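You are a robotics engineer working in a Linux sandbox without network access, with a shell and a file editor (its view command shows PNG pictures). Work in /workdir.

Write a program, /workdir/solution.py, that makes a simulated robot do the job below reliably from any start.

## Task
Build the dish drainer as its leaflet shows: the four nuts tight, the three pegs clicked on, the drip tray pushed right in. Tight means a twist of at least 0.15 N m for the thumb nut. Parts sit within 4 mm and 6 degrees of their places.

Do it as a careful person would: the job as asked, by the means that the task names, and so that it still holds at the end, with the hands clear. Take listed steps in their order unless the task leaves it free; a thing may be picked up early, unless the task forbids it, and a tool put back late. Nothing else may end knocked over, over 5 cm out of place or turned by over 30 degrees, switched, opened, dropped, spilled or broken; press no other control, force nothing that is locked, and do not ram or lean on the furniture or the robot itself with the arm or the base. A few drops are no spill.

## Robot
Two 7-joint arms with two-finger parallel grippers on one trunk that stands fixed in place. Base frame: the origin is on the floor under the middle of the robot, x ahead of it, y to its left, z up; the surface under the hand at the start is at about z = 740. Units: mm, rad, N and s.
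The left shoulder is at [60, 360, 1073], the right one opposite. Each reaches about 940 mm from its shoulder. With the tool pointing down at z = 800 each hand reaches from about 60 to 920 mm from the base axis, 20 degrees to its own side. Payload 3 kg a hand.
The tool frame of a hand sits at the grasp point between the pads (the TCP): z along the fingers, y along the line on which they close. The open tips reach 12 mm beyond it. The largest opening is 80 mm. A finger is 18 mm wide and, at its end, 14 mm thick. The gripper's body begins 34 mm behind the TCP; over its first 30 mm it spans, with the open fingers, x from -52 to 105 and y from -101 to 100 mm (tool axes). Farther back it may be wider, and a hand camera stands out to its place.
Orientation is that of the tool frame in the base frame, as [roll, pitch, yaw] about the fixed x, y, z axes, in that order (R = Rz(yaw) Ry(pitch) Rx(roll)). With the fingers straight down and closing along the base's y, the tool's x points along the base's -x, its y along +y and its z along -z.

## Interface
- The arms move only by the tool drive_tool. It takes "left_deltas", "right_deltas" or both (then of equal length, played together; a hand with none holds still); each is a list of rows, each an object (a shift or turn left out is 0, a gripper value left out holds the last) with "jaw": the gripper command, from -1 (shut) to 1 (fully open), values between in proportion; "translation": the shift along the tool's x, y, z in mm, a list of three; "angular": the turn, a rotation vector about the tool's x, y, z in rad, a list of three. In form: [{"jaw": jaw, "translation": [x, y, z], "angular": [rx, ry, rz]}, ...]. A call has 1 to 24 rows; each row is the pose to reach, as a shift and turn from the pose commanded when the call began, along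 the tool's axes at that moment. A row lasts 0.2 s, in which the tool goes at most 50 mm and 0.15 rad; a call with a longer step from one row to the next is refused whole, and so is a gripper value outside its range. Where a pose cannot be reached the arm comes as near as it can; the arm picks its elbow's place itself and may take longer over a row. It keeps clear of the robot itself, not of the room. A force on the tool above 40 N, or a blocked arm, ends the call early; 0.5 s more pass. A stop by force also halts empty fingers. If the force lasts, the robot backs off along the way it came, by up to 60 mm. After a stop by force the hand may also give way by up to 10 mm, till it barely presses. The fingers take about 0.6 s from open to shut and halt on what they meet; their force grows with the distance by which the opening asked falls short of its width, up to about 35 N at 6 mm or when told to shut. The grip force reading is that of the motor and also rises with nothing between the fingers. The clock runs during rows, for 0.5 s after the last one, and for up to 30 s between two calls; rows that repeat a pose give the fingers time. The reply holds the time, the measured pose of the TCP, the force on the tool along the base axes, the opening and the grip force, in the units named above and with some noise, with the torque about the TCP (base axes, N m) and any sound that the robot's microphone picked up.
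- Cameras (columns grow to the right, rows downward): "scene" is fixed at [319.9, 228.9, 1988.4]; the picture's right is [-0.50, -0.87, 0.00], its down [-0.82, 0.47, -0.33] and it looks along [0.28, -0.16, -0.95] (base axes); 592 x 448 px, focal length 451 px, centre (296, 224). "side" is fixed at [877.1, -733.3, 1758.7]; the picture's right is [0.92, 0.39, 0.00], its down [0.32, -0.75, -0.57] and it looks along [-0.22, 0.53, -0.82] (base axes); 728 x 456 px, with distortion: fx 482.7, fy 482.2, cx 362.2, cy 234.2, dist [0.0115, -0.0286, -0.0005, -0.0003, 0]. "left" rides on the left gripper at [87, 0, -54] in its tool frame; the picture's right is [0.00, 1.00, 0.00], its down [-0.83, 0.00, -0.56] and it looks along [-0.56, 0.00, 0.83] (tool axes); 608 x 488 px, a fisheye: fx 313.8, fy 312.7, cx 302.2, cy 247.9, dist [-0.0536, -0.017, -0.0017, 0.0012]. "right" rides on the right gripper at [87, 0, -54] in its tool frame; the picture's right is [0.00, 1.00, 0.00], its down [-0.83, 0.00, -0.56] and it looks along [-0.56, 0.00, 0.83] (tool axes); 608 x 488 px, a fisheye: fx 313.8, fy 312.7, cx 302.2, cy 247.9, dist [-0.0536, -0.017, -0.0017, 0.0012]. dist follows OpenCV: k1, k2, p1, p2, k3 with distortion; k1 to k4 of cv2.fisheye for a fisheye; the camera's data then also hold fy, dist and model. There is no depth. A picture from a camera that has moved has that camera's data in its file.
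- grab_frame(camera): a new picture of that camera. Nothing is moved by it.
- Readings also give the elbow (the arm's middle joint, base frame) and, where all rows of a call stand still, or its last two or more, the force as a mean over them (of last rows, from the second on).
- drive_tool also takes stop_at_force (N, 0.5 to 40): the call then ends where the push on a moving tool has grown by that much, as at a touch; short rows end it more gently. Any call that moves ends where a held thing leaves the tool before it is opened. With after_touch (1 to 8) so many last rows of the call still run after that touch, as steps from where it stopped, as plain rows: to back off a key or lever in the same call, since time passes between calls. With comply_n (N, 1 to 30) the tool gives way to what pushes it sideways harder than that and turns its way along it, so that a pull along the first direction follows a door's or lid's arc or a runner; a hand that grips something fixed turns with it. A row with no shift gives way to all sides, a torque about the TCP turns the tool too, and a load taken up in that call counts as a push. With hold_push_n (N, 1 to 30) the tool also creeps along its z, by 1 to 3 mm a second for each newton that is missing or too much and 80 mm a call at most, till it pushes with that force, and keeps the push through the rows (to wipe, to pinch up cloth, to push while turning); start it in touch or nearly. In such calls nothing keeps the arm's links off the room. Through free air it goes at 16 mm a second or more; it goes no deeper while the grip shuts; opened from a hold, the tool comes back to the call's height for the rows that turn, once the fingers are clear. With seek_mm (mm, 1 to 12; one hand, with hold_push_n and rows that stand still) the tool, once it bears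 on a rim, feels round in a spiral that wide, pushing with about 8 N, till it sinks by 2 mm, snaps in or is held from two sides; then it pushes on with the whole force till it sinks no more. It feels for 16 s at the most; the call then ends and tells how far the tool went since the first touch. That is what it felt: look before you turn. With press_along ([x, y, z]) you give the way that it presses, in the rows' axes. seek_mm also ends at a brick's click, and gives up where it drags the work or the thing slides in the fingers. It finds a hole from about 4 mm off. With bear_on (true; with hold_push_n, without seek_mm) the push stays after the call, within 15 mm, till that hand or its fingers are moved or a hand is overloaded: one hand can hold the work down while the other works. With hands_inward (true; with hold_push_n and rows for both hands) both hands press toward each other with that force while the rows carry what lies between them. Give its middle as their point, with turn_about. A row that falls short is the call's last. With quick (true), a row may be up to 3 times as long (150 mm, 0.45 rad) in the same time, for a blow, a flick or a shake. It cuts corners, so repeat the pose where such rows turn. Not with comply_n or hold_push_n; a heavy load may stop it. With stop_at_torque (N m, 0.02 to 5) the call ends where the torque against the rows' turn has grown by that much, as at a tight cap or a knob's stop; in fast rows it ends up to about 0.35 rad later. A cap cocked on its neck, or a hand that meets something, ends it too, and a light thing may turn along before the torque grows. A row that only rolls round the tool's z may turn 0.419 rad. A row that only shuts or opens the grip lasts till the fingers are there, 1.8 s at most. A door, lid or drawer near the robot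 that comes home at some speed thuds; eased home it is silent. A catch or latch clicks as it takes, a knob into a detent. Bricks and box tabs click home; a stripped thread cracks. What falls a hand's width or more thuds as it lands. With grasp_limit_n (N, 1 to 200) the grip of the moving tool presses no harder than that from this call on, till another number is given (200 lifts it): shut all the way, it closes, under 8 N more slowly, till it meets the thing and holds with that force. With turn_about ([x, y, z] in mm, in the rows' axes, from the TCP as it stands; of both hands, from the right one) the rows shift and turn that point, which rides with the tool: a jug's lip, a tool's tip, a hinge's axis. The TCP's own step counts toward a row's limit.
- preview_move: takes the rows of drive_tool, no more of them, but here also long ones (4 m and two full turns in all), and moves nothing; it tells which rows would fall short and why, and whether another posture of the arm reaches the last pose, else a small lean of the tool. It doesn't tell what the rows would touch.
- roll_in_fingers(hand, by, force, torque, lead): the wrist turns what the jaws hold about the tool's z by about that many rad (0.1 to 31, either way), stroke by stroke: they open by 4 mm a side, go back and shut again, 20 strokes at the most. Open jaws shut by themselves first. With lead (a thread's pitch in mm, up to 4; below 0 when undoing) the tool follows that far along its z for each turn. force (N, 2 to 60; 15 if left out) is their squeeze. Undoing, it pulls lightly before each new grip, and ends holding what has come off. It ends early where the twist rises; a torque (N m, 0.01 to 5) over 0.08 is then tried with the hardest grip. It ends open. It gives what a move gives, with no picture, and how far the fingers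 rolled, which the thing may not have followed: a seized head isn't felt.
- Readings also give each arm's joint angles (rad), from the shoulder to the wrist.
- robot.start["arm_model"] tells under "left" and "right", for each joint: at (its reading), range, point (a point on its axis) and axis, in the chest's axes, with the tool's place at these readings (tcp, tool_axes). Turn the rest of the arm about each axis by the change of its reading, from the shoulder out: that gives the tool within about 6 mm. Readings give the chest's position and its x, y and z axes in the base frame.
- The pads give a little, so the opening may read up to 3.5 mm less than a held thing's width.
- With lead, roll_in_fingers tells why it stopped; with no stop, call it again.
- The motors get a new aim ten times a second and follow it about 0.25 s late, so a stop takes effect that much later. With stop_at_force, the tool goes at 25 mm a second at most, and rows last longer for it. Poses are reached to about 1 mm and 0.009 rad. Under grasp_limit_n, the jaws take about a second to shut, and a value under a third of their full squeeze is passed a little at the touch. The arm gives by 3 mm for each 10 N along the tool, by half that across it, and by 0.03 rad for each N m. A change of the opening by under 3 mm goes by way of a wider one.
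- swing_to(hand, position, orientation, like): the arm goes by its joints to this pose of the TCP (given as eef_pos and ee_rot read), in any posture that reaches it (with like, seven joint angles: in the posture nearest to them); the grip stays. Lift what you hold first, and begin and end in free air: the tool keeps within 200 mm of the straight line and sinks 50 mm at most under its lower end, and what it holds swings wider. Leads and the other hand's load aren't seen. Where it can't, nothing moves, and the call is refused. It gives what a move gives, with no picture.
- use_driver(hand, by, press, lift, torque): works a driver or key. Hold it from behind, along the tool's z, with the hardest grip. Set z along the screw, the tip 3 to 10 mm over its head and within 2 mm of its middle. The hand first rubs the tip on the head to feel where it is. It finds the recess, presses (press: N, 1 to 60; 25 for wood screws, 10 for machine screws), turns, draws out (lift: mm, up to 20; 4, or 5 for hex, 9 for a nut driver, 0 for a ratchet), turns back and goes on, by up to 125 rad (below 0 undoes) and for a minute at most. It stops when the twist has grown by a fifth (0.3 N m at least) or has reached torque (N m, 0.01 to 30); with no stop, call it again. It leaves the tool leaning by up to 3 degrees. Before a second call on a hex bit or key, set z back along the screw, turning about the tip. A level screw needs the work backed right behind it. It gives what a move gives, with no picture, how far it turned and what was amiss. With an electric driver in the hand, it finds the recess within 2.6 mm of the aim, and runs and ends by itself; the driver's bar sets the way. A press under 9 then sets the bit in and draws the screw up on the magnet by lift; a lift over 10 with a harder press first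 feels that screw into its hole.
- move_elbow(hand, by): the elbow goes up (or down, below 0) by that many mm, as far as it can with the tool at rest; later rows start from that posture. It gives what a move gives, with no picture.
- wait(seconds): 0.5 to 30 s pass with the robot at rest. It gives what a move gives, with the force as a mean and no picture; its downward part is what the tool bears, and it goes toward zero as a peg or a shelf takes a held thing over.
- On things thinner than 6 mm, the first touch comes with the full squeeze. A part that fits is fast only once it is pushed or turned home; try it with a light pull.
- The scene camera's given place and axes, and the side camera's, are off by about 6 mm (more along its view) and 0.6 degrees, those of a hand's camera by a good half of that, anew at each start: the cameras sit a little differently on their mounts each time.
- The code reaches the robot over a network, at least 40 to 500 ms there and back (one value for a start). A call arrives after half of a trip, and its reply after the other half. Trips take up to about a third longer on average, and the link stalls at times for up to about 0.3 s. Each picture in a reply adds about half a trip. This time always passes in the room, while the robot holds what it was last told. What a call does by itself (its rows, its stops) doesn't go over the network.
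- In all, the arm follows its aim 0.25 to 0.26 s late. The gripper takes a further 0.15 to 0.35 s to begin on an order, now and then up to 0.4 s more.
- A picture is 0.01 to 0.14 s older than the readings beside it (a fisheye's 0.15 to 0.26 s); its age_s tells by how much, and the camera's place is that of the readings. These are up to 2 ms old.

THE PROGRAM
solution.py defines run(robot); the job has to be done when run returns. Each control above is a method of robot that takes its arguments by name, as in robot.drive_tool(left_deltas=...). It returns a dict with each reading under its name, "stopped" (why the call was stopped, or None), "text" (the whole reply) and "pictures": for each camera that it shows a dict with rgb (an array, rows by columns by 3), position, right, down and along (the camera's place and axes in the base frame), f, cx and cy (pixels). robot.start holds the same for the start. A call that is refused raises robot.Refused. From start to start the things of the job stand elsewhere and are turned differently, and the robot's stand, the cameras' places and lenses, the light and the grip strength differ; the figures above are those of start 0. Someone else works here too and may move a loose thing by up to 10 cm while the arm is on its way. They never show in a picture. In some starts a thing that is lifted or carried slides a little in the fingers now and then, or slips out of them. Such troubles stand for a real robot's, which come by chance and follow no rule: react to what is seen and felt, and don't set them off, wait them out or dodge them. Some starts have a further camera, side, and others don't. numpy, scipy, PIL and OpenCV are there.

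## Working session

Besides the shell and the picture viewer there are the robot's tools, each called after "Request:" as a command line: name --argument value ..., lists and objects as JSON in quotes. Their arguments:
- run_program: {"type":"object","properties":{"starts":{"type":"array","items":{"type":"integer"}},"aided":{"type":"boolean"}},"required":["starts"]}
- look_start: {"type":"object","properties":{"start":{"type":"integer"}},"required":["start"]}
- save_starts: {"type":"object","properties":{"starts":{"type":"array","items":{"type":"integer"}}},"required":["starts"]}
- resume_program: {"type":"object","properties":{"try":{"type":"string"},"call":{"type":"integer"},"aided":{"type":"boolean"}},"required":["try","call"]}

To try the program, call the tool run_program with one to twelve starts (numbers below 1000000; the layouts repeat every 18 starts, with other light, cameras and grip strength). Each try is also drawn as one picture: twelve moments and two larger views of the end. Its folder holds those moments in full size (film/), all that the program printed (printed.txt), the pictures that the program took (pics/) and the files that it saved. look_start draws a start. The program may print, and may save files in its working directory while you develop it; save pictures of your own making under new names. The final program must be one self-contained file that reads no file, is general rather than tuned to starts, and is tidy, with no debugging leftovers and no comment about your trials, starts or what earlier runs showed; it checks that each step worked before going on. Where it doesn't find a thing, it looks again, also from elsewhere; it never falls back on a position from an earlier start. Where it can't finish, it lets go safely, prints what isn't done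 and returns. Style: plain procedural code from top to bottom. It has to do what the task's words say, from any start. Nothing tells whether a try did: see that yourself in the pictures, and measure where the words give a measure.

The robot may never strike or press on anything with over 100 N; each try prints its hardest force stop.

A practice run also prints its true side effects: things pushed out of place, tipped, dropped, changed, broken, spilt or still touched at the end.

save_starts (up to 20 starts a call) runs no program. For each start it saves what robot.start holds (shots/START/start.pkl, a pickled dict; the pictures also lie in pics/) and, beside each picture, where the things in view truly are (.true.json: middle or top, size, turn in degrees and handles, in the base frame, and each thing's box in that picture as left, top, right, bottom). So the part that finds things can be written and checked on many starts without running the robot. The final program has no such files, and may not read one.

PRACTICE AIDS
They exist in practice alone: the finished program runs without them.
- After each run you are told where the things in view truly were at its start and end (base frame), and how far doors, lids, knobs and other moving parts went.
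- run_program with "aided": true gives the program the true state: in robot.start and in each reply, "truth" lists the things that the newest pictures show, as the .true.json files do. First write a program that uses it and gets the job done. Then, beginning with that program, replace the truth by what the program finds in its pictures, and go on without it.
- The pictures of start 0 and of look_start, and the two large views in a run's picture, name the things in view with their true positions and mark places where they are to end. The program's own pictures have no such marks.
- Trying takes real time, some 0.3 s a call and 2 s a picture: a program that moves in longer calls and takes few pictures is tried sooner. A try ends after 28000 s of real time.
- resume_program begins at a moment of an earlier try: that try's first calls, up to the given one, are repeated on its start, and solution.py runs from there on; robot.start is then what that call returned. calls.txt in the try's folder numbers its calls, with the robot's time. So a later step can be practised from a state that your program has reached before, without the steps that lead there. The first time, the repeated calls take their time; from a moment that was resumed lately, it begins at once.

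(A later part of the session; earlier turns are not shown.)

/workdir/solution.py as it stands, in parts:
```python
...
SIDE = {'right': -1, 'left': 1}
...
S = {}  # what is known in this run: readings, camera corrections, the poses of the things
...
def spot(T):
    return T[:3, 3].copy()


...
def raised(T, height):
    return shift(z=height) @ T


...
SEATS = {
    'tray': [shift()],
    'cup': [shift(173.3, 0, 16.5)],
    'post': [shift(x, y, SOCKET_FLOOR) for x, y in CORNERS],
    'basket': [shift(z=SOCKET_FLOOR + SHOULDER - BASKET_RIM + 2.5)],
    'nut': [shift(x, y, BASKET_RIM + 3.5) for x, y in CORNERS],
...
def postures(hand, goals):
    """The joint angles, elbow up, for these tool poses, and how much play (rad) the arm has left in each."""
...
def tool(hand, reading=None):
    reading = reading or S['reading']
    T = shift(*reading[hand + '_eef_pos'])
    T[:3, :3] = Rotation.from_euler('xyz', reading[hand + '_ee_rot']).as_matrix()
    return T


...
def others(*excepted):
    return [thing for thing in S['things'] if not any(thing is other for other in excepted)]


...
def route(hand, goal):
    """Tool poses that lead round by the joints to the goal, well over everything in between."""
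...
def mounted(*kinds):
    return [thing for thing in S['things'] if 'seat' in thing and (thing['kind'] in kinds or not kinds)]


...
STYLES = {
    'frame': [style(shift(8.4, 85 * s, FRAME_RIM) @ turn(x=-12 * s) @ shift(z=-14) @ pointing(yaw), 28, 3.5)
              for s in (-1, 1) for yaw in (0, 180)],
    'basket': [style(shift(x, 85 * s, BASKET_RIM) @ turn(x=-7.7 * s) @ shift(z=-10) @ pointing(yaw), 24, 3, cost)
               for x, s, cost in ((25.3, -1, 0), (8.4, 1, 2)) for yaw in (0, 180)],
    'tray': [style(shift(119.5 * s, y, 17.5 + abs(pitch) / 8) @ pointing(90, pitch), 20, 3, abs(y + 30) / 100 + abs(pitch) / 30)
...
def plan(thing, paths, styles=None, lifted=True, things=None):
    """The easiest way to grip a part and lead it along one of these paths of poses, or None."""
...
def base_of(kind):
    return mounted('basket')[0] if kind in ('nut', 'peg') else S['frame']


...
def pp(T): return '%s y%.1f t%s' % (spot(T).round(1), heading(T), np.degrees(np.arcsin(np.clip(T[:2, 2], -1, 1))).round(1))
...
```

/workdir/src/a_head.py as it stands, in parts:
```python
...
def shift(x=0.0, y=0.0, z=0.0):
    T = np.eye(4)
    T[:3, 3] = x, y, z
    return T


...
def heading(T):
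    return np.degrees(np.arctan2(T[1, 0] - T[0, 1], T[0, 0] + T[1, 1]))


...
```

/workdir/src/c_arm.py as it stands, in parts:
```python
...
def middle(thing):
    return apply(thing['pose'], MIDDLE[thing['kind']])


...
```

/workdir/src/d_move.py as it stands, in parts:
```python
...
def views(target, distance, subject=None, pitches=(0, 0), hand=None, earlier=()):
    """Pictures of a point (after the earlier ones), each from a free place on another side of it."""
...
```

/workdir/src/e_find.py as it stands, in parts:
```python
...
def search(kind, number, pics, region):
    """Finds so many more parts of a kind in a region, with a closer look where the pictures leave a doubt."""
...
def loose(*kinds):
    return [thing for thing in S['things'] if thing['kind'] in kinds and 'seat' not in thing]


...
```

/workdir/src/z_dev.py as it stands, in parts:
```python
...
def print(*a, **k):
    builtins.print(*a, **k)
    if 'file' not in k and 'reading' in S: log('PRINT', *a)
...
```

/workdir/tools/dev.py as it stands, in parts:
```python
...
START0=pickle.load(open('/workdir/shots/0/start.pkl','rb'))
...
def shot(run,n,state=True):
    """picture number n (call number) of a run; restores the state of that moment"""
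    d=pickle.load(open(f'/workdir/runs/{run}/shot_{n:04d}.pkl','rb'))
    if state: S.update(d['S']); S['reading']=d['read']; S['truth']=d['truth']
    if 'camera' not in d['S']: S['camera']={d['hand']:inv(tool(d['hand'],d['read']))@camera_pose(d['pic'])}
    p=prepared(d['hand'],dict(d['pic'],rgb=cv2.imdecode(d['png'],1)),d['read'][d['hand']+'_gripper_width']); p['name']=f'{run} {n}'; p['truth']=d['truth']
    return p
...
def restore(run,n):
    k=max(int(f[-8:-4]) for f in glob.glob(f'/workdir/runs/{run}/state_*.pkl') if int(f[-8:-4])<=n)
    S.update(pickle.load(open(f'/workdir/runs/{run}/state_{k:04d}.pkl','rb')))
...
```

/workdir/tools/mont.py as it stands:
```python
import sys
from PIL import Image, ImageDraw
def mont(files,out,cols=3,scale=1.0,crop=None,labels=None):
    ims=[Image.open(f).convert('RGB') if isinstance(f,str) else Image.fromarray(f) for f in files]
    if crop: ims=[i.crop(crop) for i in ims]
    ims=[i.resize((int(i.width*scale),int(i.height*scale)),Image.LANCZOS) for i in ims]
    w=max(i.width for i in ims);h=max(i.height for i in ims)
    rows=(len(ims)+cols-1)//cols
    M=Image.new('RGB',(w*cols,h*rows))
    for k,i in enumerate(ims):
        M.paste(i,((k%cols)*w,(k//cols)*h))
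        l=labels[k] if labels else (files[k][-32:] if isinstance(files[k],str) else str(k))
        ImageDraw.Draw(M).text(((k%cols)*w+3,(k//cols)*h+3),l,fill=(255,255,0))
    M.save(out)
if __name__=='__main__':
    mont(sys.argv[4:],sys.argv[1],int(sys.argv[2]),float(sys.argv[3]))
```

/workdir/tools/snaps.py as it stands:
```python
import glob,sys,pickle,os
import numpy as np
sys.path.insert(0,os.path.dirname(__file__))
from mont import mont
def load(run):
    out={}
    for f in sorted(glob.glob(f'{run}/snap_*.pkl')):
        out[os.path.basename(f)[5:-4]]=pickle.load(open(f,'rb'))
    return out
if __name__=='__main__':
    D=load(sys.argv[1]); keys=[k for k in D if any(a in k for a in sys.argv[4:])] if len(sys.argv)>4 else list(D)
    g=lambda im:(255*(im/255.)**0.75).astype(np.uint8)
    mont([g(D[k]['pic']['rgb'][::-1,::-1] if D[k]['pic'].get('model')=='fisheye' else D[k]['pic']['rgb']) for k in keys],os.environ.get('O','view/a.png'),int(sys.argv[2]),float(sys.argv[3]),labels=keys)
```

```bash
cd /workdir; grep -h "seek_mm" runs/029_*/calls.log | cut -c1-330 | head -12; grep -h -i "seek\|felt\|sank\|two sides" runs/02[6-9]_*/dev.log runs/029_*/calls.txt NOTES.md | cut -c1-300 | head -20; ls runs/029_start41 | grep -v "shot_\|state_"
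```

```text
1215.6 #545 drive sink<mount<fit_nut<<module> drive_tool r 2 [ 0. -0.  0.] {'hold_push_n': 5, 'seek_mm': 4, 'press_along': [-2.710505431213761e-20, -0.0005926535550994539, 0.9999998243808663]} STOP stopped in row 2 (right hand): it sank and bears again, or is held from two sides; the com [ 634.2 -138.3  946.1] F [-0.75  0.46  4.
1477.8 #657 drive sink<mount<<module><_run_code drive_tool r 2 [ 0. -0.  0.] {'hold_push_n': 5, 'seek_mm': 4, 'press_along': [-0.0029999955000020247, -0.0015926457495540791, 0.9999942317366215]} STOP stopped in row 2 (right hand): it sank and bears again, or is held from two sides; the com [456.4 -43.7 972.8] F [-0.56  0.44  2.5
1593.4 #719 drive sink<mount<<module><_run_code drive_tool r 2 [0. 0. 0.] {'hold_push_n': 5, 'seek_mm': 4, 'press_along': [0.000999999833333342, -0.0015926521201604367, 0.9999982317282154]} STOP stopped in row 2 (right hand): it sank and bears again, or is held from two sides; the com [467.8  30.4 973. ] F [ 0.08 -0.42  2.35] M 
2002.8 #912 drive sink<mount<<module><_run_code drive_tool r 2 [-0.  0.  0.] {'hold_push_n': 5, 'seek_mm': 4, 'press_along': [0.0029999955000020243, 0.004592616777891541, 0.9999849538358717]} STOP stopped in row 2 (right hand): it sank and bears again, or is held from two sides; the com [591.2 -30.5 974.1] F [-1.11 -0.3   2.53] 
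1402.3 #591 drive sink<mount<fit_nut<<module> drive_tool r 2 [0. 0. 0.] {'hold_push_n': 5, 'seek_mm': 4, 'press_along': [-0.0, 0.006592605833724014, 0.9999782685380324]} STOP stopped in row 2 (right hand): it sank and bears again, or is held from two sides; the com [ 678.4 -111.3  946. ] F [-0.75  0.23  4.24] M [-0.05, 0.06, 0.0
1758.8 #731 drive sink<mount<<module><_run_code drive_tool r 2 [-0.  0.  0.] {'hold_push_n': 5, 'seek_mm': 4, 'press_along': [-0.0059999640000648015, -0.0035925811938744842, 0.9999755465971975]} STOP stopped in row 2 (right hand): it sank and bears again, or is held from two sides; the com [478.3 -78.1 973.2] F [ 0.82 -0.4   2.5
1025.4 #412 drive sink<mount<fit_nut<<module> drive_tool r 2 [0. 0. 0.] {'hold_push_n': 5, 'seek_mm': 4, 'press_along': [0.0019999986666669333, -0.0015926497311820574, 0.9999967317307429]}  [586.7  98.3 945.8] F [-0.47  0.11  4.67] M [0.12, 0.0, -0.02] w 25.0 q [ 0.36  0.63  0.44  1.55 -0.28  1.03 -3.05] e [ 278. -241. 1284.]
 965.5 #424 drive sink<mount<fit_nut<<module> drive_tool r 2 [0. 0. 0.] {'hold_push_n': 5, 'seek_mm': 4, 'press_along': [-0.0, -0.001592652916486828, 0.9999987317275395]} STOP stopped in row 2 (right hand): it sank and bears again, or is held from two sides; the com [ 531.2 -164.1  947.2] F [ 0.25 -0.63  4.37] M [-0.06, -0.06, 0
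1254.8 #557 drive sink<mount<fit_nut<<module> drive_tool r 2 [0. 0. 0.] {'hold_push_n': 5, 'seek_mm': 4, 'press_along': [-0.0009999998333333417, -0.005592621639234057, 0.9999838611615359]} STOP stopped in row 2 (right hand): it sank and bears again, or is held from two sides; the com [489.  109.5 950.9] F [-0.08 -0.05  4.02] M [
1419.2 #628 drive sink<mount<<module><_run_code drive_tool r 2 [0. 0. 0.] {'hold_push_n': 5, 'seek_mm': 4, 'press_along': [-0.004999979166692708, -0.000592646146945449, 0.9999873244091034]} STOP stopped in row 2 (right hand): it sank and bears again, or is held from two sides; the com [476.8  43.1 973.9] F [-1.02 -0.8   3.74] M 
1052.0 #464 drive sink<mount<fit_nut<<module> drive_tool l 2 [0. 0. 0.] {'hold_push_n': 5, 'seek_mm': 4, 'press_along': [-0.004999979166692707, 0.0015926330083668476, 0.9999862317694346]}  [658.  126.4 945.6] F [-0.22  0.    4.7 ] M [0.03, 0.19, -0.01] w 24.8 q [ 0.11  0.44  0.29  1.82 -0.15  0.92 -0.33] e [ 261.  316. 1325.]
1836.3 #773 drive sink<mount<<module><_run_code drive_tool r 2 [-0. -0. -0.] {'hold_push_n': 5, 'seek_mm': 4, 'press_along': [-0.003999989333341866, -0.0015926401752804846, 0.9999907317483523]} STOP stopped in row 2 (right hand): it sank and bears again, or is held from two sides; the com [465.8  63.  973.5] F [-1.62 -0.21  3.07
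 966.6 #401  ! drive_tool stopped in row 2 (right hand): it sank and bears again, or is held from two sides; the commanded pose is now the measured one [] [ 675.  -113.8  946.6] [-0.51  0.25  4.61]
1083.6 #476  ! drive_tool stopped in row 2 (right hand): it sank and bears again, or is held from two sides; the commanded pose is now the measured one [] [590.1 109.  947.8] [-1.49  0.43  4.38]
1054.6 #387  ! drive_tool stopped in row 2 (right hand): it sank and bears again, or is held from two sides; the commanded pose is now the measured one [] [589.1 101.4 947. ] [-0.38  0.13  4.62]
1736.1 #638  ! drive_tool stopped in row 2 (right hand): it sank and bears again, or is held from two sides; the commanded pose is now the measured one [] [567.6  34.1 974.1] [-1.07 -0.51  3.57]
1804.0 #663  ! drive_tool stopped in row 2 (right hand): it sank and bears again, or is held from two sides; the commanded pose is now the measured one [] [ 566.2 -115.2  974.5] [-0.79  0.77  3.32]
1874.7 #691  ! drive_tool stopped in row 2 (right hand): it sank and bears again, or is held from two sides; the commanded pose is now the measured one [] [566.4 -40.8 974.5] [-0.42  0.96  2.24]
1256.4 #531  ! drive_tool stopped in row 2 (right hand): it sank and bears again, or is held from two sides; the commanded pose is now the measured one [] [487.2 123.7 946.7] [-0.37 -0.38  4.48]
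1472.9 #627  ! drive_tool stopped in row 2 (right hand): it sank and bears again, or is held from two sides; the commanded pose is now the measured one [] [462.  -12.6 974.7] [-0.3  -0.91  2.39]
 641.0 #277  ! drive_tool stopped in row 2 (right hand): it sank and bears again, or is held from two sides; the commanded pose is now the measured one [] [656.9 211.3 909.2] [-0.03 -0.79  0.49]
1260.8 #537  ! drive_tool stopped in row 2 (right hand): it sank and bears again, or is held from two sides; the commanded pose is now the measured one [] [658.3 -71.5 945.7] [-1.36 -0.29  4.53]
1443.9 #616  ! drive_tool stopped in row 2 (right hand): it sank and bears again, or is held from two sides; the commanded pose is now the measured one [] [467.2  68.7 972.4] [-0.7  -0.47  2.73]
 604.6 #265  ! drive_tool stopped in row 2 (right hand): it sank and bears again, or is held from two sides; the commanded pose is now the measured one [] [491.2 110.2 909.6] [0.39 0.2  0.99]
1458.7 #644  ! drive_tool stopped in row 2 (right hand): it sank and bears again, or is held from two sides; the commanded pose is now the measured one [] [488.7 -32.6 973.7] [-0.67  0.13  3.53]
1503.5 #656  ! drive_tool stopped in row 2 (right hand): it sank and bears again, or is held from two sides; the commanded pose is now the measured one [] [519.3  57.3 973. ] [-0.28 -0.79  3.72]
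1188.2 #512  ! drive_tool stopped in row 2 (right hand): it sank and bears again, or is held from two sides; the commanded pose is now the measured one [] [ 482.4 -226.4  946.4] [-0.17  0.05  4.3 ]
1469.8 #629  ! drive_tool stopped in row 2 (right hand): it sank and bears again, or is held from two sides; the commanded pose is now the measured one [] [464.1  -8.5 973.7] [-0.99  0.26  2.81]
1223.5 #523  ! drive_tool stopped in row 2 (left hand): it sank and bears again, or is held from two sides; the commanded pose is now the measured one [] [653.2  96.6 946.2] [-0.78  0.73  4.58]
 431.2 #156  ! drive_tool stopped in row 2 (right hand): it sank and bears again, or is held from two sides; the commanded pose is now the measured one [] [ 593.1 -132.1  846.9] [2.11 0.53 0.43]
1348.0 #509  ! drive_tool stopped in row 2 (right hand): it sank and bears again, or is held from two sides; the commanded pose is now the measured one [] [653.7 181.3 950.9] [0.08 0.68 4.51]
1653.0 #630  ! drive_tool stopped in row 2 (right hand): it sank and bears again, or is held from two sides; the commanded pose is now the measured one [] [464.3 117.8 974.3] [ 0.25 -0.4   2.86]
calls.log
calls.txt
dev.log
film
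film.png
pics
printed.txt
solution.py
```

```bash
cd /workdir; python3 - <<'E'
import re,glob
import numpy as np
for run in sorted(glob.glob('runs/02[6-9]_*')):
    try: dev=open(run+'/dev.log').read().split('\n'); calls=open(run+'/calls.log').read().split('\n')
    except: continue
    C={int(re.search(r'#(\d+)',l).group(1)):l for l in calls if '#' in l}
    k=None
    def pos(l): return np.array(re.search(r'\[([^\[\]]*?)\] F ',l).group(1).split(),float)
    for i,l in enumerate(dev):
        if ' closed ' in l: k=l.split('closed')[1].split()[1]; pitch=l.split('pitch')[1].split()[0]
        if ' lowered ' in l and k=='nut':
            n=int(re.search(r'#(\d+)',l).group(1)); z=float(re.search(r'lowered \[(.*?)\]',l).group(1).split()[2])
            s=C.get(n+1,'')
            if 'seek_mm' in s:
                d=pos(s)-pos(C[n]); nxt=[x for x in dev[i+1:i+9] if 'tight' in x or 'on seat' in x or 'roll stop' in x or 'PRINT' in x or 'lowered' in x][:1]
                print(run[5:],n,'p',pitch,'z',z,'->',round(z+d[2],1),'d',d.round(1),'t %.1f'%(float(s.split()[0])-float(C[n].split()[0])),'STOP' in s, nxt[0][13:80] if nxt else '')
E
```

```text
026_start1 400 p 0 z 13.7 -> 8.6 d [ 1.6 -5.  -5.1] t 14.5 True roll stopped 34.5 [ 674.7 -113.4  940.4] [0.  1.3 1.1] [0.01, 0.01,
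027_start18 391 p 0 z 9.0 -> 4.6 d [-2.5 -4.2 -4.4] t 17.6 False roll stopped 34.9 [ 634.8 -168.1  940.1] [0.7 2.3 0. ] [0.04, -0.06
027_start18 475 p 0 z 9.6 -> 5.8 d [-3.2 -1.2 -3.8] t 7.3 True roll stopped 35.3 [589.9 109.  940.5] [-0.3 -1.2  1.3] [-0.01, -0.0
027_start18 588 p 22 z 9.2 -> 8.3 d [-1.2  1.5 -0.9] t 17.2 False on seat nut [-0.9 -1.6  7.2] y-59.4 t[ 0.4 -0.4] ERR [-1.7 -1.6  2.
027_start20 386 p 0 z 10.7 -> 5.8 d [ 2.2  0.  -4.9] t 13.8 True roll stopped 33.9 [588.4 100.3 939.8] [-0.1 -1.1  0.2] [-0.03, 0.01
027_start22 530 p 0 z 10.9 -> 5.8 d [-2.8 -1.2 -5.1] t 7.6 True roll stopped 34.9 [487.6 124.4 939. ] [-0.6  2.7  0.7] [0.02, 0.0, 
027_start25 536 p 0 z 10.3 -> 6.2 d [-3.  -2.5 -4.1] t 8.0 True roll stopped 35.1 [658.6 -71.6 939.6] [ 0.3 -0.8  1. ] [0.02, -0.01
028_start21 421 p 0 z 9.8 -> 7.3 d [-3.5 -0.6 -2.5] t 17.4 False roll stopped 36.1 [ 528.5 -168.5  939.7] [-1.2 -2.1  0. ] [-0.02, 0
028_start29 511 p 0 z 9.9 -> 6.1 d [-1.6 -1.6 -3.8] t 8.7 True roll stopped 38.8 [ 482.7 -225.7  938.8] [ 1.7  1.2 -0.9] [-0.04, 0
028_start29 562 p 0 z 9.3 -> 6.1 d [-1.7  0.6 -3.2] t 17.4 False roll stopped 36.0 [ 650.6 -223.4  939. ] [-1.3  0.2  0.4] [-0.01, 0
028_start31 547 p 0 z 9.3 -> 5.8 d [-2.8  1.8 -3.5] t 17.9 False roll stopped 37.1 [456.6 196.7 939. ] [ 0.5 -0.1  1. ] [-0.02, -0.0
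028_start32 377 p 32 z 9.2 -> 5.5 d [ 2.2 -2.6 -3.7] t 17.6 False on seat nut NOT SEEN ERR [ 2.8 -1.   0.6] y-7 tilt 1
028_start32 522 p 0 z 9.9 -> 6.4 d [-2.8 -0.7 -3.5] t 7.8 True roll stopped 35.1 [652.   96.8 940.9] [-1.3  1.8  0.2] [0.0, 0.06, 
028_start33 392 p 0 z 8.7 -> 5.5 d [-0.6  3.6 -3.2] t 17.6 False roll stopped 35.3 [652.9 -98.  941.1] [-2.2 -3.3  0. ] [0.01, 0.01,
028_start33 508 p 12 z 11.0 -> 5.8 d [-1.6  2.9 -5.2] t 9.3 True on seat nut [-0.9 -1.4  6.1] y-47.4 t[-0.5 -0.1] ERR [-0.4 -0.4  1.
028_start34 391 p 12 z 11.2 -> 6.2 d [ 2.2  2.4 -5. ] t 17.3 False on seat nut [-1.  -0.1  6.3] y15.5 t[-0.1  0. ] ERR [ 0.1 -0.2  0.9
028_start34 458 p 0 z 11.2 -> 6.1 d [ 1.9 -3.6 -5.1] t 9.4 True roll stopped 37.2 [ 536.  -224.1  940.6] [-1.2  3.   0. ] [0.06, -0
028_start34 553 p 0 z 9.4 -> 6.0 d [ 0.1 -2.9 -3.4] t 5.9 True roll stopped 35.3 [490.8  52.2 939.4] [-1.3  0.   0.1] [0.03, 0.11,
028_start35 516 p 0 z 10.0 -> 6.4 d [-4.1 -0.8 -3.6] t 17.6 False roll stopped 24.2 [630.6 179.4 938.5] [1.1 0.6 0.1] [-0.03, -0.07, 
029_start24 544 p 0 z 11.2 -> 5.9 d [-2.1 -2.2 -5.3] t 8.9 True roll stopped 35.8 [ 635.3 -139.3  939.1] [1.7 0.2 0.6] [0.04, -0.08
029_start37 590 p 0 z 9.4 -> 5.3 d [ 0.2 -0.5 -4.1] t 8.1 True roll stopped 35.4 [ 678.  -111.7  938.7] [-0.2  0.5  0. ] [-0.02, 0
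029_start38 411 p 0 z 11.0 -> 4.9 d [ 2.8  2.6 -6.1] t 17.4 False roll stopped 35.1 [585.7  98.8 939.2] [-1.3 -0.1  0.4] [0.02, 0.04,
029_start39 423 p 0 z 9.8 -> 6.2 d [-1.8  0.9 -3.6] t 9.4 True roll stopped 36.0 [ 532.8 -164.   941. ] [ 1.1 -0.4  0.6] [-0.06, 0
029_start39 556 p 0 z 11.7 -> 6.3 d [-1.1  0.5 -5.4] t 4.4 True roll stopped 35.9 [488.3 109.8 943.8] [-1.4  0.6  0.8] [-0.03, 0.0,
029_start40 463 p 0 z 11.0 -> 5.3 d [ 3.1  2.  -5.7] t 17.3 False roll stopped 35.6 [658.2 126.7 940.4] [-0.3  1.2 -0.8] [-0.04, -0.0
029_start41 477 p 32 z 9.0 -> 6.0 d [-3.2  4.5 -3. ] t 17.9 False on seat nut [ 0.  -1.4  4.5] y139.0 t[-0.2 -0.1] ERR [-0.3 -0.4 -0.
029_start43 478 p 32 z 10.3 -> 5.4 d [ 1.1  4.2 -4.9] t 9.2 True on seat nut [-1.4  1.5  4. ] y-133.3 t[-0.4  0.4] ERR [ 0.4 -0.5 -0
029_start43 567 p 12 z 9.5 -> 5.6 d [ 3.6  1.8 -3.9] t 17.5 False on seat nut [-0.2  1.5  5.6] y26.9 t[-0.8  0.2] ERR [-0.9 -0.9  0.7
029_start46 550 p 90 z 10.8 -> 4.8 d [ 3.8  4.4 -6. ] t 17.5 False on seat nut NOT SEEN ERR [ 2.2  4.2 -0.8] y6 tilt 0
029_start46 668 p 32 z 10.2 -> 6.1 d [-1.8 -3.7 -4.1] t 7.7 True on seat nut [ 0.8 -0.8  5.3] y-121.8 t[ 0.7 -0.4] ERR [ 0.6 -0.1 -0
029_start46 833 p 0 z 12.1 -> 7.4 d [ 0.3 -1.2 -4.7] t 8.4 True roll stopped 34.6 [482.7 196.5 940.6] [ 0.  -1.6  0.5] [0.04, 0.03,
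029_start48 519 p 0 z 9.5 -> 5.3 d [-2.4  3.3 -4.2] t 17.5 False roll stopped 31.5 [650.8  98.8 938.7] [0.8 0.6 0.9] [-0.03, -0.03, 
029_start48 651 p 0 z 10.2 -> 5.4 d [ 2.2 -5.2 -4.8] t 11.9 True roll stopped 35.6 [479.7  94.7 938.9] [-1.3  1.1 -0.8] [0.0, 0.03, 
```

```bash
cd /workdir; export OMP_NUM_THREADS=1; grep -B3 -A6 "no free way" runs/029_start40/dev.log | cut -c1-200; sed -n '/#59[3-7] /p;/#60[3-5] /p' runs/029_start40/calls.log | cut -c1-330;  sed -n '/#55[5-8] /p' runs/029_start41/calls.log | cut -c1-330; grep -h "roll<fit_nut" runs/029_*/calls.log | grep -o " w [0-9.]*" | sort -k2 -n | uniq -c | awk '{printf "%s:%s ",$3,$1}'
```

```text
1371.4 #580  roll stopped 37.9 [ 483.7 -151.8  940.8] [ 0.1  0.1 -0.1] [0.08, -0.05, 0.08]
1384.5 #591  tight True turned 38.4 twist 0.25 [ 483.8 -151.9  940.7] [ 1.3 -0.2  0.6]
1388.4 #593  == fit_nut
1396.3 #597  PRINT Setback: there is no free way for the right hand.
1396.3 #597  RECOVER
1434.3 #605  located nut [ 373.8 -540.5  739.9] y0.0 t[0. 0.] 1.00 ERR [-0.2 -1.5  0.3] y-4 tilt 0
1434.3 #605  PRINT Setback: there is no free way for the right hand.
1434.3 #605  RECOVER
1473.4 #615  located nut [ 373.7 -540.8  739.9] y0.0 t[0. 0.] 1.00 ERR [-0.3 -1.8  0.3] y-4 tilt 0
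1490.4 #623  closed right nut cost 4.6 pitch 0 w 24.9 path 0
1493.3 #625  regard [ 0.3 -0.2  0.4] r[0. 0. 0.] 1.00 ERR [-0.1 -1.4 -0.3] y-4 tilt 0
1506.9 #630  regard [ 0.1 -0.   0.1] r[-0.  0. -0.] 0.54 ERR [-1.6  0.8 -1.3] y-5 tilt 0
1506.9 #630  drainer NOT SEEN 1
1388.4 #593 drive move<release<fit_nut drive_tool r 7 [ -0.   0. -50.] {}  [ 483.7 -151.3  991.1] F [-0.2  0.6 -0.1] M [-0.03, 0.02, 0.0] w 41.6 q [ 0.23 -0.12  0.23  2.43  0.04  0.83  0.09] e [  98. -332. 1396.]
1392.5 #594 drive travel<views<locate<take<fetch<fetch<mount drive_tool r 10 [  93.7 -194.    48.5] {}  [ 461.3 -366.5  941.6] F [-0.9  0.  -0.4] M [-0.02, -0.01, -0.01] w 80.0 q [-0.08 -0.22  0.07  2.7   0.    0.67  0.83] e [  69. -356. 1397.]
1395.0 #595 drive travel<views<locate<take<fetch<fetch<mount drive_tool r 9 [ -35.3 -137.8   39.2] {}  [ 379.3 -484.3  905.3] F [ 0.1  0.3 -0.1] M [0.0, 0.02, -0.03] w 80.0 q [-0.37 -0.3  -0.    2.9  -0.01  0.54  1.4 ] e [  47. -354. 1399.]
1396.3 #596 travel views<locate<take<fetch<fetch<mount<fit_nut wait r 0 [] {'seconds': 0.5}  [ 379.3 -484.3  905.1] F [-0.05 -0.02  0.04] M [-0.01, -0.02, 0.02] w 80.0 q [-0.37 -0.3  -0.    2.9  -0.01  0.54  1.4 ] e [  48. -358. 1399.]
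1431.0 #603 drive travel<views<locate<take<fetch<fetch<mount drive_tool r 13 [  5.5 -15.9  26.1] {}  [ 327.  -482.7  827.7] F [0.3 0.5 0. ] M [0.01, -0.03, 0.04] w 80.0 q [-0.13 -0.06 -0.17  2.94 -1.42  0.59 -2.38] e [ 122. -383. 1393.]
1434.3 #604 drive travel<views<locate<take<fetch<fetch<mount drive_tool r 13 [39.7 19.2 33.3] {}  [ 369.7 -508.3  802.7] F [-0.1  0.2  0.1] M [0.03, 0.01, 0.01] w 80.0 q [-0.14  0.14 -0.18  2.79 -1.79  0.56 -3.48] e [ 182. -390. 1376.]
1316.0 #555 drive grip<close_on<take<fetch<fetch<mount<fit_nut drive_tool r 3 [-0.  0.  0.] {'grasp_limit_n': 200}  [ 375.4 -469.   763. ] F [ 0.1   0.09 -0.29] M [0.01, -0.04, 0.01] w 25.0 q [-0.5   0.28  0.04  2.85 -0.49  0.01 -0.76] e [ 210. -437. 1354.]
1319.0 #556 drive move<take<fetch<fetch<mount<fit_nut drive_tool r 8 [ -0.   0. -45.] {'stop_at_force': 20}  [ 375.9 -469.4  809.4] F [ 0.3  0.3 -0.3] M [0.01, -0.03, 0.01] w 25.0 q [-0.79  0.08  0.41  2.91 -0.17  0.16 -1.  ] e [ 156. -411. 1382.]
1334.1 #558 drive travel<put_down<recover drive_tool r 2 [0.9 0.6 0.3] {}  [ 374.8 -468.9  809.4] F [-0.3  0.   0.4] M [0.01, 0.0, 0.01] w 25.0 q [-0.79  0.08  0.41  2.91 -0.17  0.16 -1.  ] e [ 151. -408. 1381.]
```

```bash
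cd /workdir; export OMP_NUM_THREADS=1; cat > /tmp/t2.py <<'E'
import sys; sys.path.insert(0,'/workdir/tools')
from dev import *
import solution as sol
print(np.round(START0['arm_model']['right']['range'],2))
_trial=sol.trial
rec=[]
def tr(hand,poses,*a,**k):
    r=_trial(hand,poses,*a,**k); rec.append((poses,r)); return r
def show(hand,goal):
    rec.clear(); sol.trial=tr
    try: route(hand,goal); print('ok')
    except Trouble as e: print(e)
    sol.trial=_trial
    print('ends',rec[0][1], pp(tool(hand)), pp(goal), postures(hand,[tool(hand),goal])[0].round(2))
    for poses,(play,gap,out) in rec[1::5][:14]:
        print(len(poses),'top %.0f'%max(T[2,3] for T in poses),'play %.2f@%d gap %.0f@%d out %.0f'%(play[2:-2].min(),play[2:-2].argmin(),gap.min(),gap.argmin(),out.max()))
    return rec
run='029_start41'; restore(run,557); shot(run,557); S['aim']={h:tool(h) for h in SIDE}
load=S['load']; base=base_of('nut')
for k in range(4):
    if k in [t['seat'] for t in mounted('nut')]: continue
    way=plan(dict(load,pose=load['home']),[[raised(base['pose']@SEATS['nut'][k],z) for z in (4,45)]],[STYLES['nut'][0]],things=others(load))
    print(k,way and way['cost'])
    if way: r=show(R,raised(base['pose']@SEATS['nut'][k]@way['spin'],31)@load['grip'])
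poses,(play,gap,out)=r[1]
print(play.round(2)); print(np.array([spot(T) for T in poses]).round(0)[:12]); print(postures(R,poses)[0][:12].round(2))
E
python3 /tmp/t2.py
```

```text
[[-2.86  2.86]
 [-1.73  1.73]
 [-2.86  2.86]
 [ 0.1   3.04]
 [-2.86  2.86]
 [-0.58  3.12]
 [-3.65  2.08]]
0 2.7132306246367306
ok
ends (array([0.12, 0.52]), array([52.4 , 21.27]), array([9., 0.])) [ 375.9 -469.4  809.4] y100.9 t[0.1 0.2] [652.9  97.2 972.1] y-45.2 t[ 0.1 -0.1] [[-0.33  0.07  0.    2.91  0.02  0.16 -1.14]
 [ 0.66  0.74 -0.    1.22 -0.    1.18  1.45]]
53 top 972 play 0.10@1 gap 0@30 out 9
55 top 972 play 0.10@1 gap 0@33 out 9
56 top 972 play 0.10@1 gap 8@37 out 9
59 top 984 play 0.10@1 gap 21@58 out 9
1 2.7393849205377316
ok
ends (array([0.12, 0.55]), array([52.4 , 21.44]), array([9., 0.])) [ 375.9 -469.4  809.4] y100.9 t[0.1 0.2] [ 652.4 -183.3  972.1] y134.8 t[-0.1  0.1] [[-0.33  0.07  0.    2.91  0.02  0.16 -1.14]
 [ 0.29  0.31  0.    1.91  0.    0.92 -2.07]]
36 top 972 play 0.10@1 gap 15@33 out 9
37 top 972 play 0.10@1 gap 15@34 out 9
38 top 972 play 0.10@1 gap 16@35 out 9
41 top 984 play 0.10@1 gap 21@40 out 9
2 2.719675458916958
ok
ends (array([0.12, 0.55]), array([52.4 , 21.46]), array([9., 0.])) [ 375.9 -469.4  809.4] y100.9 t[0.1 0.2] [483.5  97.8 972.1] y-135.2 t[-0.1 -0.1] [[-0.33  0.07  0.    2.91  0.02  0.16 -1.14]
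 [ 0.82  0.33 -0.    1.89  0.    0.93 -3.1 ]]
50 top 972 play 0.10@1 gap 0@26 out 9
51 top 972 play 0.10@1 gap 0@28 out 9
53 top 972 play 0.10@1 gap 16@49 out 9
55 top 984 play 0.10@1 gap 21@54 out 9
[0.11 0.11 0.1  0.1  0.1  0.11 0.12 0.15 0.17 0.2  0.23 0.25 0.28 0.3  0.33 0.35 0.38 0.4  0.43 0.45 0.47 0.5  0.52 0.55 0.55 0.55 0.55 0.55 0.55 0.55 0.55 0.55 0.55 0.55 0.55 0.55 0.55 0.55 0.55
 0.55 0.55 0.55 0.55 0.55 0.55 0.55 0.55 0.55 0.55 0.55]
[[ 376. -469.  824.]
 [ 376. -469.  839.]
 [ 376. -469.  854.]
 [ 376. -469.  868.]
 [ 376. -469.  883.]
 [ 376. -469.  898.]
 [ 379. -468.  909.]
 [ 391. -459.  909.]
 [ 403. -450.  909.]
 [ 414. -441.  909.]
 [ 425. -431.  909.]
 [ 435. -420.  909.]]
[[-0.33  0.   -0.    2.92  0.02  0.22 -1.13]
 [-0.33 -0.06 -0.    2.93  0.01  0.27 -1.13]
 [-0.33 -0.12 -0.    2.93  0.01  0.33 -1.13]
 [-0.33 -0.18 -0.    2.93  0.01  0.39 -1.13]
 [-0.33 -0.24 -0.    2.93  0.01  0.45 -1.13]
 [-0.33 -0.3  -0.    2.93  0.01  0.51 -1.13]
 [-0.33 -0.33 -0.    2.92  0.01  0.56 -1.14]
 [-0.29 -0.3  -0.    2.89  0.    0.55 -1.2 ]
 [-0.26 -0.27 -0.    2.86  0.    0.55 -1.26]
 [-0.23 -0.25 -0.    2.84  0.    0.55 -1.32]
 [-0.19 -0.22 -0.    2.81  0.    0.55 -1.38]
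 [-0.16 -0.2  -0.    2.78 -0.    0.55 -1.44]]
```

```bash
cd /workdir; export OMP_NUM_THREADS=1; cat > /tmp/t3.py <<'E'
exec(open('/tmp/t2.py').read().split("run='029_start41'")[0])
run='029_start41'; restore(run,557); shot(run,548); S['aim']={h:tool(h) for h in SIDE}
base=base_of('nut')
nut=min(loose('nut'),key=lambda t:np.linalg.norm(spot(t['pose'])-[375,-468,748]))
free=[k for k in range(4) if k not in [t['seat'] for t in mounted('nut')]]
way=plan(nut,[[raised(base['pose']@SEATS['nut'][k],z) for z in (4,45)] for k in free]); print(way['cost'],free[way['path']],heading(way['spin']),pp(way['from']@way['style']['grip']))
shot(run,557); S['aim']={h:tool(h) for h in SIDE}; load=S['load']; base=base_of('nut')
r=show(R,raised(base['pose']@SEATS['nut'][free[way['path']]]@way['spin'],31)@load['grip'])
poses,(play,gap,out)=r[-20]
print(play.round(2)); print(gap.round(0)); print(out.round(0)); print(np.array([spot(T) for T in poses]).round(0)[::3]); print(postures(R,poses)[0][::3].round(2))
E
python3 /tmp/t3.py
```

```text
[[-2.86  2.86]
 [-1.73  1.73]
 [-2.86  2.86]
 [ 0.1   3.04]
 [-2.86  2.86]
 [-0.58  3.12]
 [-3.65  2.08]]
2.707633371764846 0 45.00000000000001 [ 375.9 -469.   763.2] y0.0 t[0. 0.]
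ok
ends (array([0.12, 0.52]), array([52.4 , 21.27]), array([9., 0.])) [ 375.9 -469.4  809.4] y100.9 t[0.1 0.2] [652.9  97.2 972.1] y-45.2 t[ 0.1 -0.1] [[-0.33  0.07  0.    2.91  0.02  0.16 -1.14]
 [ 0.66  0.74 -0.    1.22 -0.    1.18  1.45]]
53 top 972 play 0.10@1 gap 0@30 out 9
55 top 972 play 0.10@1 gap 0@33 out 9
56 top 972 play 0.10@1 gap 8@37 out 9
59 top 984 play 0.10@1 gap 21@58 out 9Traceback (most recent call last):
  File "/tmp/t3.py", line 9, in <module>
    poses,(play,gap,out)=r[-20]
                         ~^^^^^
IndexError: list index out of range
```

```bash
cd /workdir; export OMP_NUM_THREADS=1; cat > /tmp/t3.py <<'E'
exec(open('/tmp/t2.py').read().split("run='029_start41'")[0])
run='029_start40'; restore(run,597); p=shot(run,597); S['aim']={h:tool(h) for h in SIDE}
nut=min(loose('nut'),key=lambda t:np.linalg.norm(spot(t['pose'])-[374,-540,748])); print(pp(nut['pose']))
def detail(r,k):
    poses,(play,gap,out)=r[k]
    print(play.round(2)); print(gap.round(0)); print(out.round(0)); print(np.hstack([np.array([spot(T) for T in poses]).round(0),postures(R,poses)[0].round(2)])[::3])
class Stop(Exception): pass
def tv(hand,goal,w=None):
    r=show(hand,goal); detail(r,1); raise Stop
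sol.travel=tv
try: views(middle(nut),140,nut,pitches=(0,),earlier=[p])
except Stop: pass
print('-----')
p=shot(run,605); S['aim']={h:tool(h) for h in SIDE}
nut=min(loose('nut'),key=lambda t:np.linalg.norm(spot(t['pose'])-[374,-540,748])); nut['pose']=shift(373.8,-540.5,739.9)
base=base_of('nut'); free=[k for k in range(4) if k not in [t['seat'] for t in mounted('nut')]]
way=plan(nut,[[raised(base['pose']@SEATS['nut'][k],z) for z in (4,45)] for k in free]); print(way['cost'],pp(way['from']@way['style']['grip']))
try: tv(R,way['from']@way['style']['reach']@shift(z=-50))
except Stop: pass
E
python3 /tmp/t3.py
```

```text
[[-2.86  2.86]
 [-1.73  1.73]
 [-2.86  2.86]
 [ 0.1   3.04]
 [-2.86  2.86]
 [-0.58  3.12]
 [-3.65  2.08]]
[ 374.2 -539.8  739.9] y0.0 t[0. 0.]
there is no free way for the right hand
ends (array([0.14, 0.17]), array([126.71,  21.43]), array([6., 0.])) [ 379.3 -484.3  905.1] y-114.2 t[-0.1 -0.3] [ 368.6 -508.2  803.1] y-80.0 t[  6.1 -37.3] [[-0.37 -0.3   0.    2.9  -0.01  0.54  1.4 ]
 [-0.38  0.13  0.05  2.8  -1.8   0.59 -3.48]]
54 top 903 play -0.23@45 gap 0@45 out 54
58 top 928 play -0.24@49 gap 0@51 out 54
61 top 953 play -0.24@52 gap 0@54 out 54
64 top 978 play -0.23@55 gap 0@57 out 54
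68 top 1003 play -0.24@59 gap 0@61 out 54
71 top 1028 play -0.23@62 gap 0@64 out 54
74 top 1053 play -0.23@65 gap 0@67 out 54
53 top 903 play -0.21@45 gap 0@47 out 54
51 top 903 play -0.05@45 gap 21@50 out 54
49 top 903 play 0.09@44 gap 21@39 out 54
48 top 903 play 0.15@0 gap 15@42 out 54
[ 0.14  0.15  0.15  0.16  0.16  0.17  0.17  0.17  0.18  0.18  0.18  0.18  0.19  0.19  0.19  0.19  0.19  0.19  0.19  0.19  0.19  0.19  0.18  0.18  0.18  0.18  0.18  0.17  0.17  0.16  0.16  0.16  0.15
  0.15  0.14  0.14  0.13  0.13  0.12  0.12  0.12  0.11  0.11  0.02 -0.1  -0.21 -0.18 -0.23 -0.22 -0.13 -0.05  0.03  0.1   0.17]
[126. 128. 133. 141. 141. 132. 126. 123. 122. 125. 122. 111. 113. 119. 140. 141. 133. 128. 126. 127. 129. 128. 125. 124. 113. 102. 134. 142. 138. 135. 132. 130. 129. 129.  95. 103. 107.  95.  87.
  82. 107. 104. 103. 106.  85.   0.  99.   0.   0.  79.  66.  51.  36.  21.]
[ 0.  3.  6. 12. 24. 33. 42. 48. 51. 54. 54. 54. 51. 54. 54. 51. 48. 42. 42. 48. 51. 54. 54. 51. 51. 51. 48. 45. 39. 33. 39. 42. 42. 42. 42. 42. 42. 39. 33. 27. 21. 12.  3.  0.  0.  0.  0.  0.  0.
  0.  0.  0.  0.  0.]
[[ 379.   -485.    903.     -0.37   -0.29    0.      2.89   -0.05    0.54    1.29]
 [ 378.   -488.    903.     -0.38   -0.28    0.01    2.88   -0.15    0.57    0.97]
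 [ 377.   -491.    903.     -0.38   -0.27    0.02    2.87   -0.25    0.6     0.64]
 [ 375.   -494.    903.     -0.37   -0.26    0.03    2.86   -0.34    0.62    0.31]
 [ 374.   -497.    903.     -0.37   -0.26    0.03    2.85   -0.42    0.64   -0.03]
 [ 373.   -499.    903.     -0.37   -0.25    0.04    2.85   -0.51    0.66   -0.37]
 [ 372.   -502.    903.     -0.38   -0.25    0.05    2.85   -0.58    0.67   -0.71]
 [ 371.   -504.    903.     -0.38   -0.25    0.07    2.85   -0.66    0.68   -1.06]
 [ 370.   -506.    903.     -0.39   -0.25    0.08    2.86   -0.74    0.68   -1.41]
 [ 369.   -508.    903.     -0.39   -0.25    0.09    2.87   -0.81    0.68   -1.76]
 [ 368.   -509.    903.     -0.41   -0.26    0.11    2.88   -0.89    0.67   -2.11]
 [ 368.   -510.    903.     -0.42   -0.27    0.13    2.89   -0.96    0.66   -2.46]
 [ 368.   -511.    903.     -0.47   -0.28    0.17    2.9    -1.03    0.63   -2.82]
 [ 368.   -510.    903.     -0.49   -0.29    0.19    2.92   -1.11    0.61   -3.17]
 [ 368.   -510.    903.     -0.45   -0.29    0.14    2.93   -1.21    0.59   -3.51]
 [ 368.   -509.    903.     -0.44   -0.3     0.11    2.94   -1.3     0.57   -3.86]
 [ 369.   -508.    878.     -0.57   -0.2     0.23    2.92   -1.47    0.53   -3.87]
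 [ 369.   -508.    833.     -0.5     0.      0.16    2.85   -1.69    0.57   -3.62]]
-----
4.6173134982193655 [ 373.8 -540.5  754.4] y0.0 t[0. 0.]
there is no free way for the right hand
ends (array([0.16, 0.21]), array([20.91, 40.5 ]), array([ 0., 57.])) [ 369.7 -508.3  802.7] y-80.6 t[  5.9 -37.2] [ 373.8 -540.5  804.4] y0.0 t[0. 0.] [[-0.37  0.13  0.04  2.8  -1.79  0.59 -3.49]
 [-0.52  0.14 -0.    2.83  0.    0.18  1.05]]
46 top 804 play 0.22@41 gap 6@7 out 87
50 top 828 play 0.16@0 gap 18@8 out 87
53 top 853 play -0.05@0 gap 36@0 out 87
56 top 878 play -0.22@2 gap 0@4 out 87
60 top 903 play -0.25@5 gap 0@4 out 87
63 top 928 play -0.23@3 gap 0@4 out 87
66 top 953 play -0.23@3 gap 0@4 out 87
70 top 978 play -0.23@3 gap 0@4 out 87
73 top 1003 play -0.23@3 gap 0@4 out 87
76 top 1028 play -0.23@3 gap 0@4 out 87
80 top 1053 play -0.23@3 gap 0@4 out 87
[0.25 0.25 0.26 0.26 0.26 0.27 0.27 0.27 0.27 0.28 0.28 0.28 0.28 0.28 0.28 0.28 0.28 0.28 0.28 0.28 0.28 0.28 0.28 0.28 0.28 0.28 0.27 0.27 0.27 0.27 0.26 0.26 0.26 0.25 0.25 0.25 0.24 0.24 0.23
 0.23 0.23 0.22 0.22 0.22 0.21 0.21]
[25. 24. 27. 20.  8.  9.  8.  6. 17. 32. 37. 38. 32. 17.  9. 12. 11.  9.  9. 10. 10. 12. 14. 16. 20. 24. 29. 34. 39. 40. 39. 38. 37. 37. 36. 32. 28. 24. 22. 22. 22. 23. 24. 27. 33. 40.]
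[ 0.  0.  0.  0. 12. 21. 30. 36. 42. 45. 45. 45. 48. 48. 48. 45. 42. 42. 51. 57. 60. 63. 63. 66. 66. 66. 63. 60. 54. 63. 69. 72. 75. 75. 78. 81. 84. 87. 84. 84. 78. 72. 66. 60. 57. 57.]
[[ 370.   -509.    803.     -0.37    0.13    0.04    2.79   -1.75    0.58   -3.4 ]
 [ 371.   -509.    803.     -0.38    0.14    0.02    2.78   -1.61    0.55   -3.12]
 [ 373.   -508.    803.     -0.36    0.14    0.      2.77   -1.47    0.53   -2.84]
 [ 375.   -507.    803.     -0.36    0.14   -0.02    2.76   -1.34    0.5    -2.55]
 [ 377.   -505.    803.     -0.35    0.14   -0.03    2.76   -1.2     0.48   -2.27]
 [ 379.   -504.    803.     -0.35    0.14   -0.04    2.75   -1.07    0.46   -1.98]
 [ 381.   -503.    803.     -0.35    0.14   -0.04    2.75   -0.95    0.44   -1.68]
 [ 382.   -503.    804.     -0.36    0.14   -0.05    2.75   -0.83    0.42   -1.38]
 [ 383.   -503.    804.     -0.37    0.14   -0.05    2.76   -0.72    0.4    -1.08]
 [ 384.   -505.    804.     -0.38    0.14   -0.05    2.77   -0.61    0.37   -0.78]
 [ 384.   -508.    804.     -0.4     0.14   -0.05    2.77   -0.51    0.34   -0.47]
 [ 383.   -512.    804.     -0.42    0.14   -0.04    2.78   -0.41    0.31   -0.16]
 [ 382.   -517.    804.     -0.44    0.14   -0.04    2.79   -0.31    0.28    0.14]
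 [ 380.   -524.    804.     -0.46    0.13   -0.03    2.81   -0.21    0.25    0.45]
 [ 377.   -532.    804.     -0.49    0.14   -0.02    2.82   -0.11    0.21    0.75]
 [ 374.   -540.    804.     -0.52    0.14   -0.      2.83    0.      0.18    1.05]]
```

```bash
cd /workdir; export OMP_NUM_THREADS=1; sed -n '/#65[6-9] /p;/#66[0-3] /p' runs/029_start51/calls.log | cut -c1-330; cat > /tmp/t3.py <<'E'
exec(open('/tmp/t2.py').read().split("run='029_start41'")[0])
run='029_start51'; restore(run,658); p=shot(run,658)
for t in S['things']: print(t['kind'],pp(t['pose']),t.get('lost'),t.get('seat'))
E
python3 /tmp/t3.py; grep -A3 "#659  TEXT" runs/029_start51/dev.log | cut -c1-1200 | head -1
```

```text
1695.6 #656 drive grip<close_on<take<fetch<fetch<mount drive_tool r 3 [0. 0. 0.] {'grasp_limit_n': 200}  [ 685.6 -237.1  887.4] F [-0.52  0.04 -0.04] M [0.04, -0.05, -0.05] w 11.7 q [ 0.39  0.56 -0.23  1.76  0.17  0.96  0.08] e [ 285. -284. 1298.]
1699.5 #657 drive move<take<fetch<fetch<mount drive_tool r 10 [  7.8  -0.2 -66.5] {'stop_at_force': 20}  [ 685.7 -237.6  954.3] F [-0.2 -0.1 -6.9] M [0.35, -0.36, -0.03] w 11.7 q [ 0.4   0.45 -0.24  1.74  0.14  1.07  0.1 ] e [ 262. -298. 1323.]
1709.5 #660 drive travel<park<give_up<<module><_run_code<_run_module_as_main drive_tool r 12 [ 246.3 -353.9   -0. ] {}  [ 428.3 -303.  1065.1] F [-0.6  0.3  0.5] M [-0.01, -0.02, 0.03] w 0.0 q [ 0.45 -0.55 -0.29  2.6  -0.13  1.09  0.26] e [ -16. -423. 1386.]
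1710.7 #661 travel park<give_up<<module><_run_code<_run_module_as_main wait r 0 [] {'seconds': 0.5}  [ 428.3 -302.7 1065.9] F [ 0.06 -0.06  0.06] M [-0.01, -0.01, 0.01] w 0.0 q [ 0.45 -0.55 -0.29  2.6  -0.13  1.1   0.26] e [ -16. -423. 1386.]
1711.7 #662 raise_elbow travel<park<give_up<<module><_run_code<_run_module_as_main move_elbow r 0 [] {'hand': 'right', 'by': 12.142228392042625}  [ 428.3 -302.7 1065.9] F [-0.4  0.1 -0.2] M [-0.03, 0.02, 0.0] w 0.0 q [ 0.45 -0.55 -0.29  2.6  -0.13  1.1   0.26] e [ -16. -423. 1386.]
1714.5 #663 drive travel<park<give_up<<module><_run_code<_run_module_as_main drive_tool r 11 [   6.1 -108.9 -267.6] {}  [ 430.6 -418.2 1327.2] F [0.7 0.9 0. ] M [0.03, -0.01, 0.03] w 0.0 q [ 0.36 -0.54 -0.34  1.9  -0.18  1.76  0.04] e [ -18. -420. 1386.]
[[-2.86  2.86]
 [-1.73  1.73]
 [-2.86  2.86]
 [ 0.1   3.04]
 [-2.86  2.86]
 [-0.58  3.12]
 [-3.65  2.08]]
frame [570.6  43.2 740.1] y-90.6 t[0. 0.] None None
basket [734.1 432.  747.5] y-91.6 t[ 0.  -0.1] None None
tray [572.6  45.8 740.1] y-89.9 t[0. 0.] None 0
cup [ 569.  -130.1  757.4] y-90.4 t[0. 0.] None 0
post [ 670.8 -237.   815.6] y-0.0 t[ 6.4 -0.3] False None
post [ 820.  -245.5  748.2] y0.0 t[-0.1  0.4] None None
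post [653.9 -97.9 771. ] y88.6 t[0. 0.] None 1
post [483.4 -96.1 770.8] y89.4 t[0. 0.] None 3
peg [ 594.5 -238.4  748.1] y0.0 t[0. 0.] None None
peg [ 572.4 -369.2  748.1] y0.0 t[0. 0.] None None
peg [ 543.4 -265.3  748.1] y0.0 t[0. 0.] None None
nut [ 472.4 -411.2  748.1] y0.0 t[0. 0.] None None
nut [ 424.5 -353.2  748.1] y0.0 t[0. 0.] None None
nut [ 389.7 -297.5  740.1] y0.0 t[0. 0.] None None
nut [ 449.5 -188.9  748.1] y0.0 t[0. 0.] None None
holder [ 819.5 -335.3  748.2] y-0.7 t[0.2 0.3] None None
holder [ 820.  -245.5  748.2] y0.0 t[-0.1  0.4] None None
holder [ 739.6 -245.6  748.1] y-0.4 t[0.1 0.3] None None
holder [ 740.1 -337.1  748.2] y0.4 t[-0.2  1. ] None None
1703.5 #659  TEXT "time_s: 1703.5\nleft_eef_pos: [428.8, 419.8, 1330.9]\nleft_ee_rot: [3.135, 0.004, -3.141]\nleft_wrist_force: [0.0, -1.2, 0.2]\nleft_moment: [-0.02, 0.01, -0.02]\nleft_gripper_width: 80.2\nleft_finger_force: 0.1\nleft_joint angles: [0.182, -0.518, -0.223, 1.895, -0.119, 1.749, -0.035]\nleft_elbow: [-21.1, 392.8, 1387.7]\nright_eef_pos: [672.4, 51.4, 1031.7]\nright_ee_rot: [-3.124, -0.108, 3.138]\nright_wrist_force: [0.2, -0.5, -0.2]\nright_moment: [-0.02, -0.03, 0.03]\nright_gripper_width: 0.0\nright_finger_force: 24.1\nright_joint angles: [0.641, 0.766, -0.106, 1.012, 0.119, 1.468, 0.545]\nright_elbow: [287.1, -202.7, 1244.5]\nright joints allow a turn about the tool's z of: [1.571, -4.363]\nchest position: [0.1, 0.1, 1073.0]\nchest axes: [[1.0, 0.0, 0.0], [0.0, 1.0, 0.0], [0.0, 0.0, 1.0]]\nstopped in row 10 (right hand): the held thing left the tool; the commanded pose is now the measu
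```

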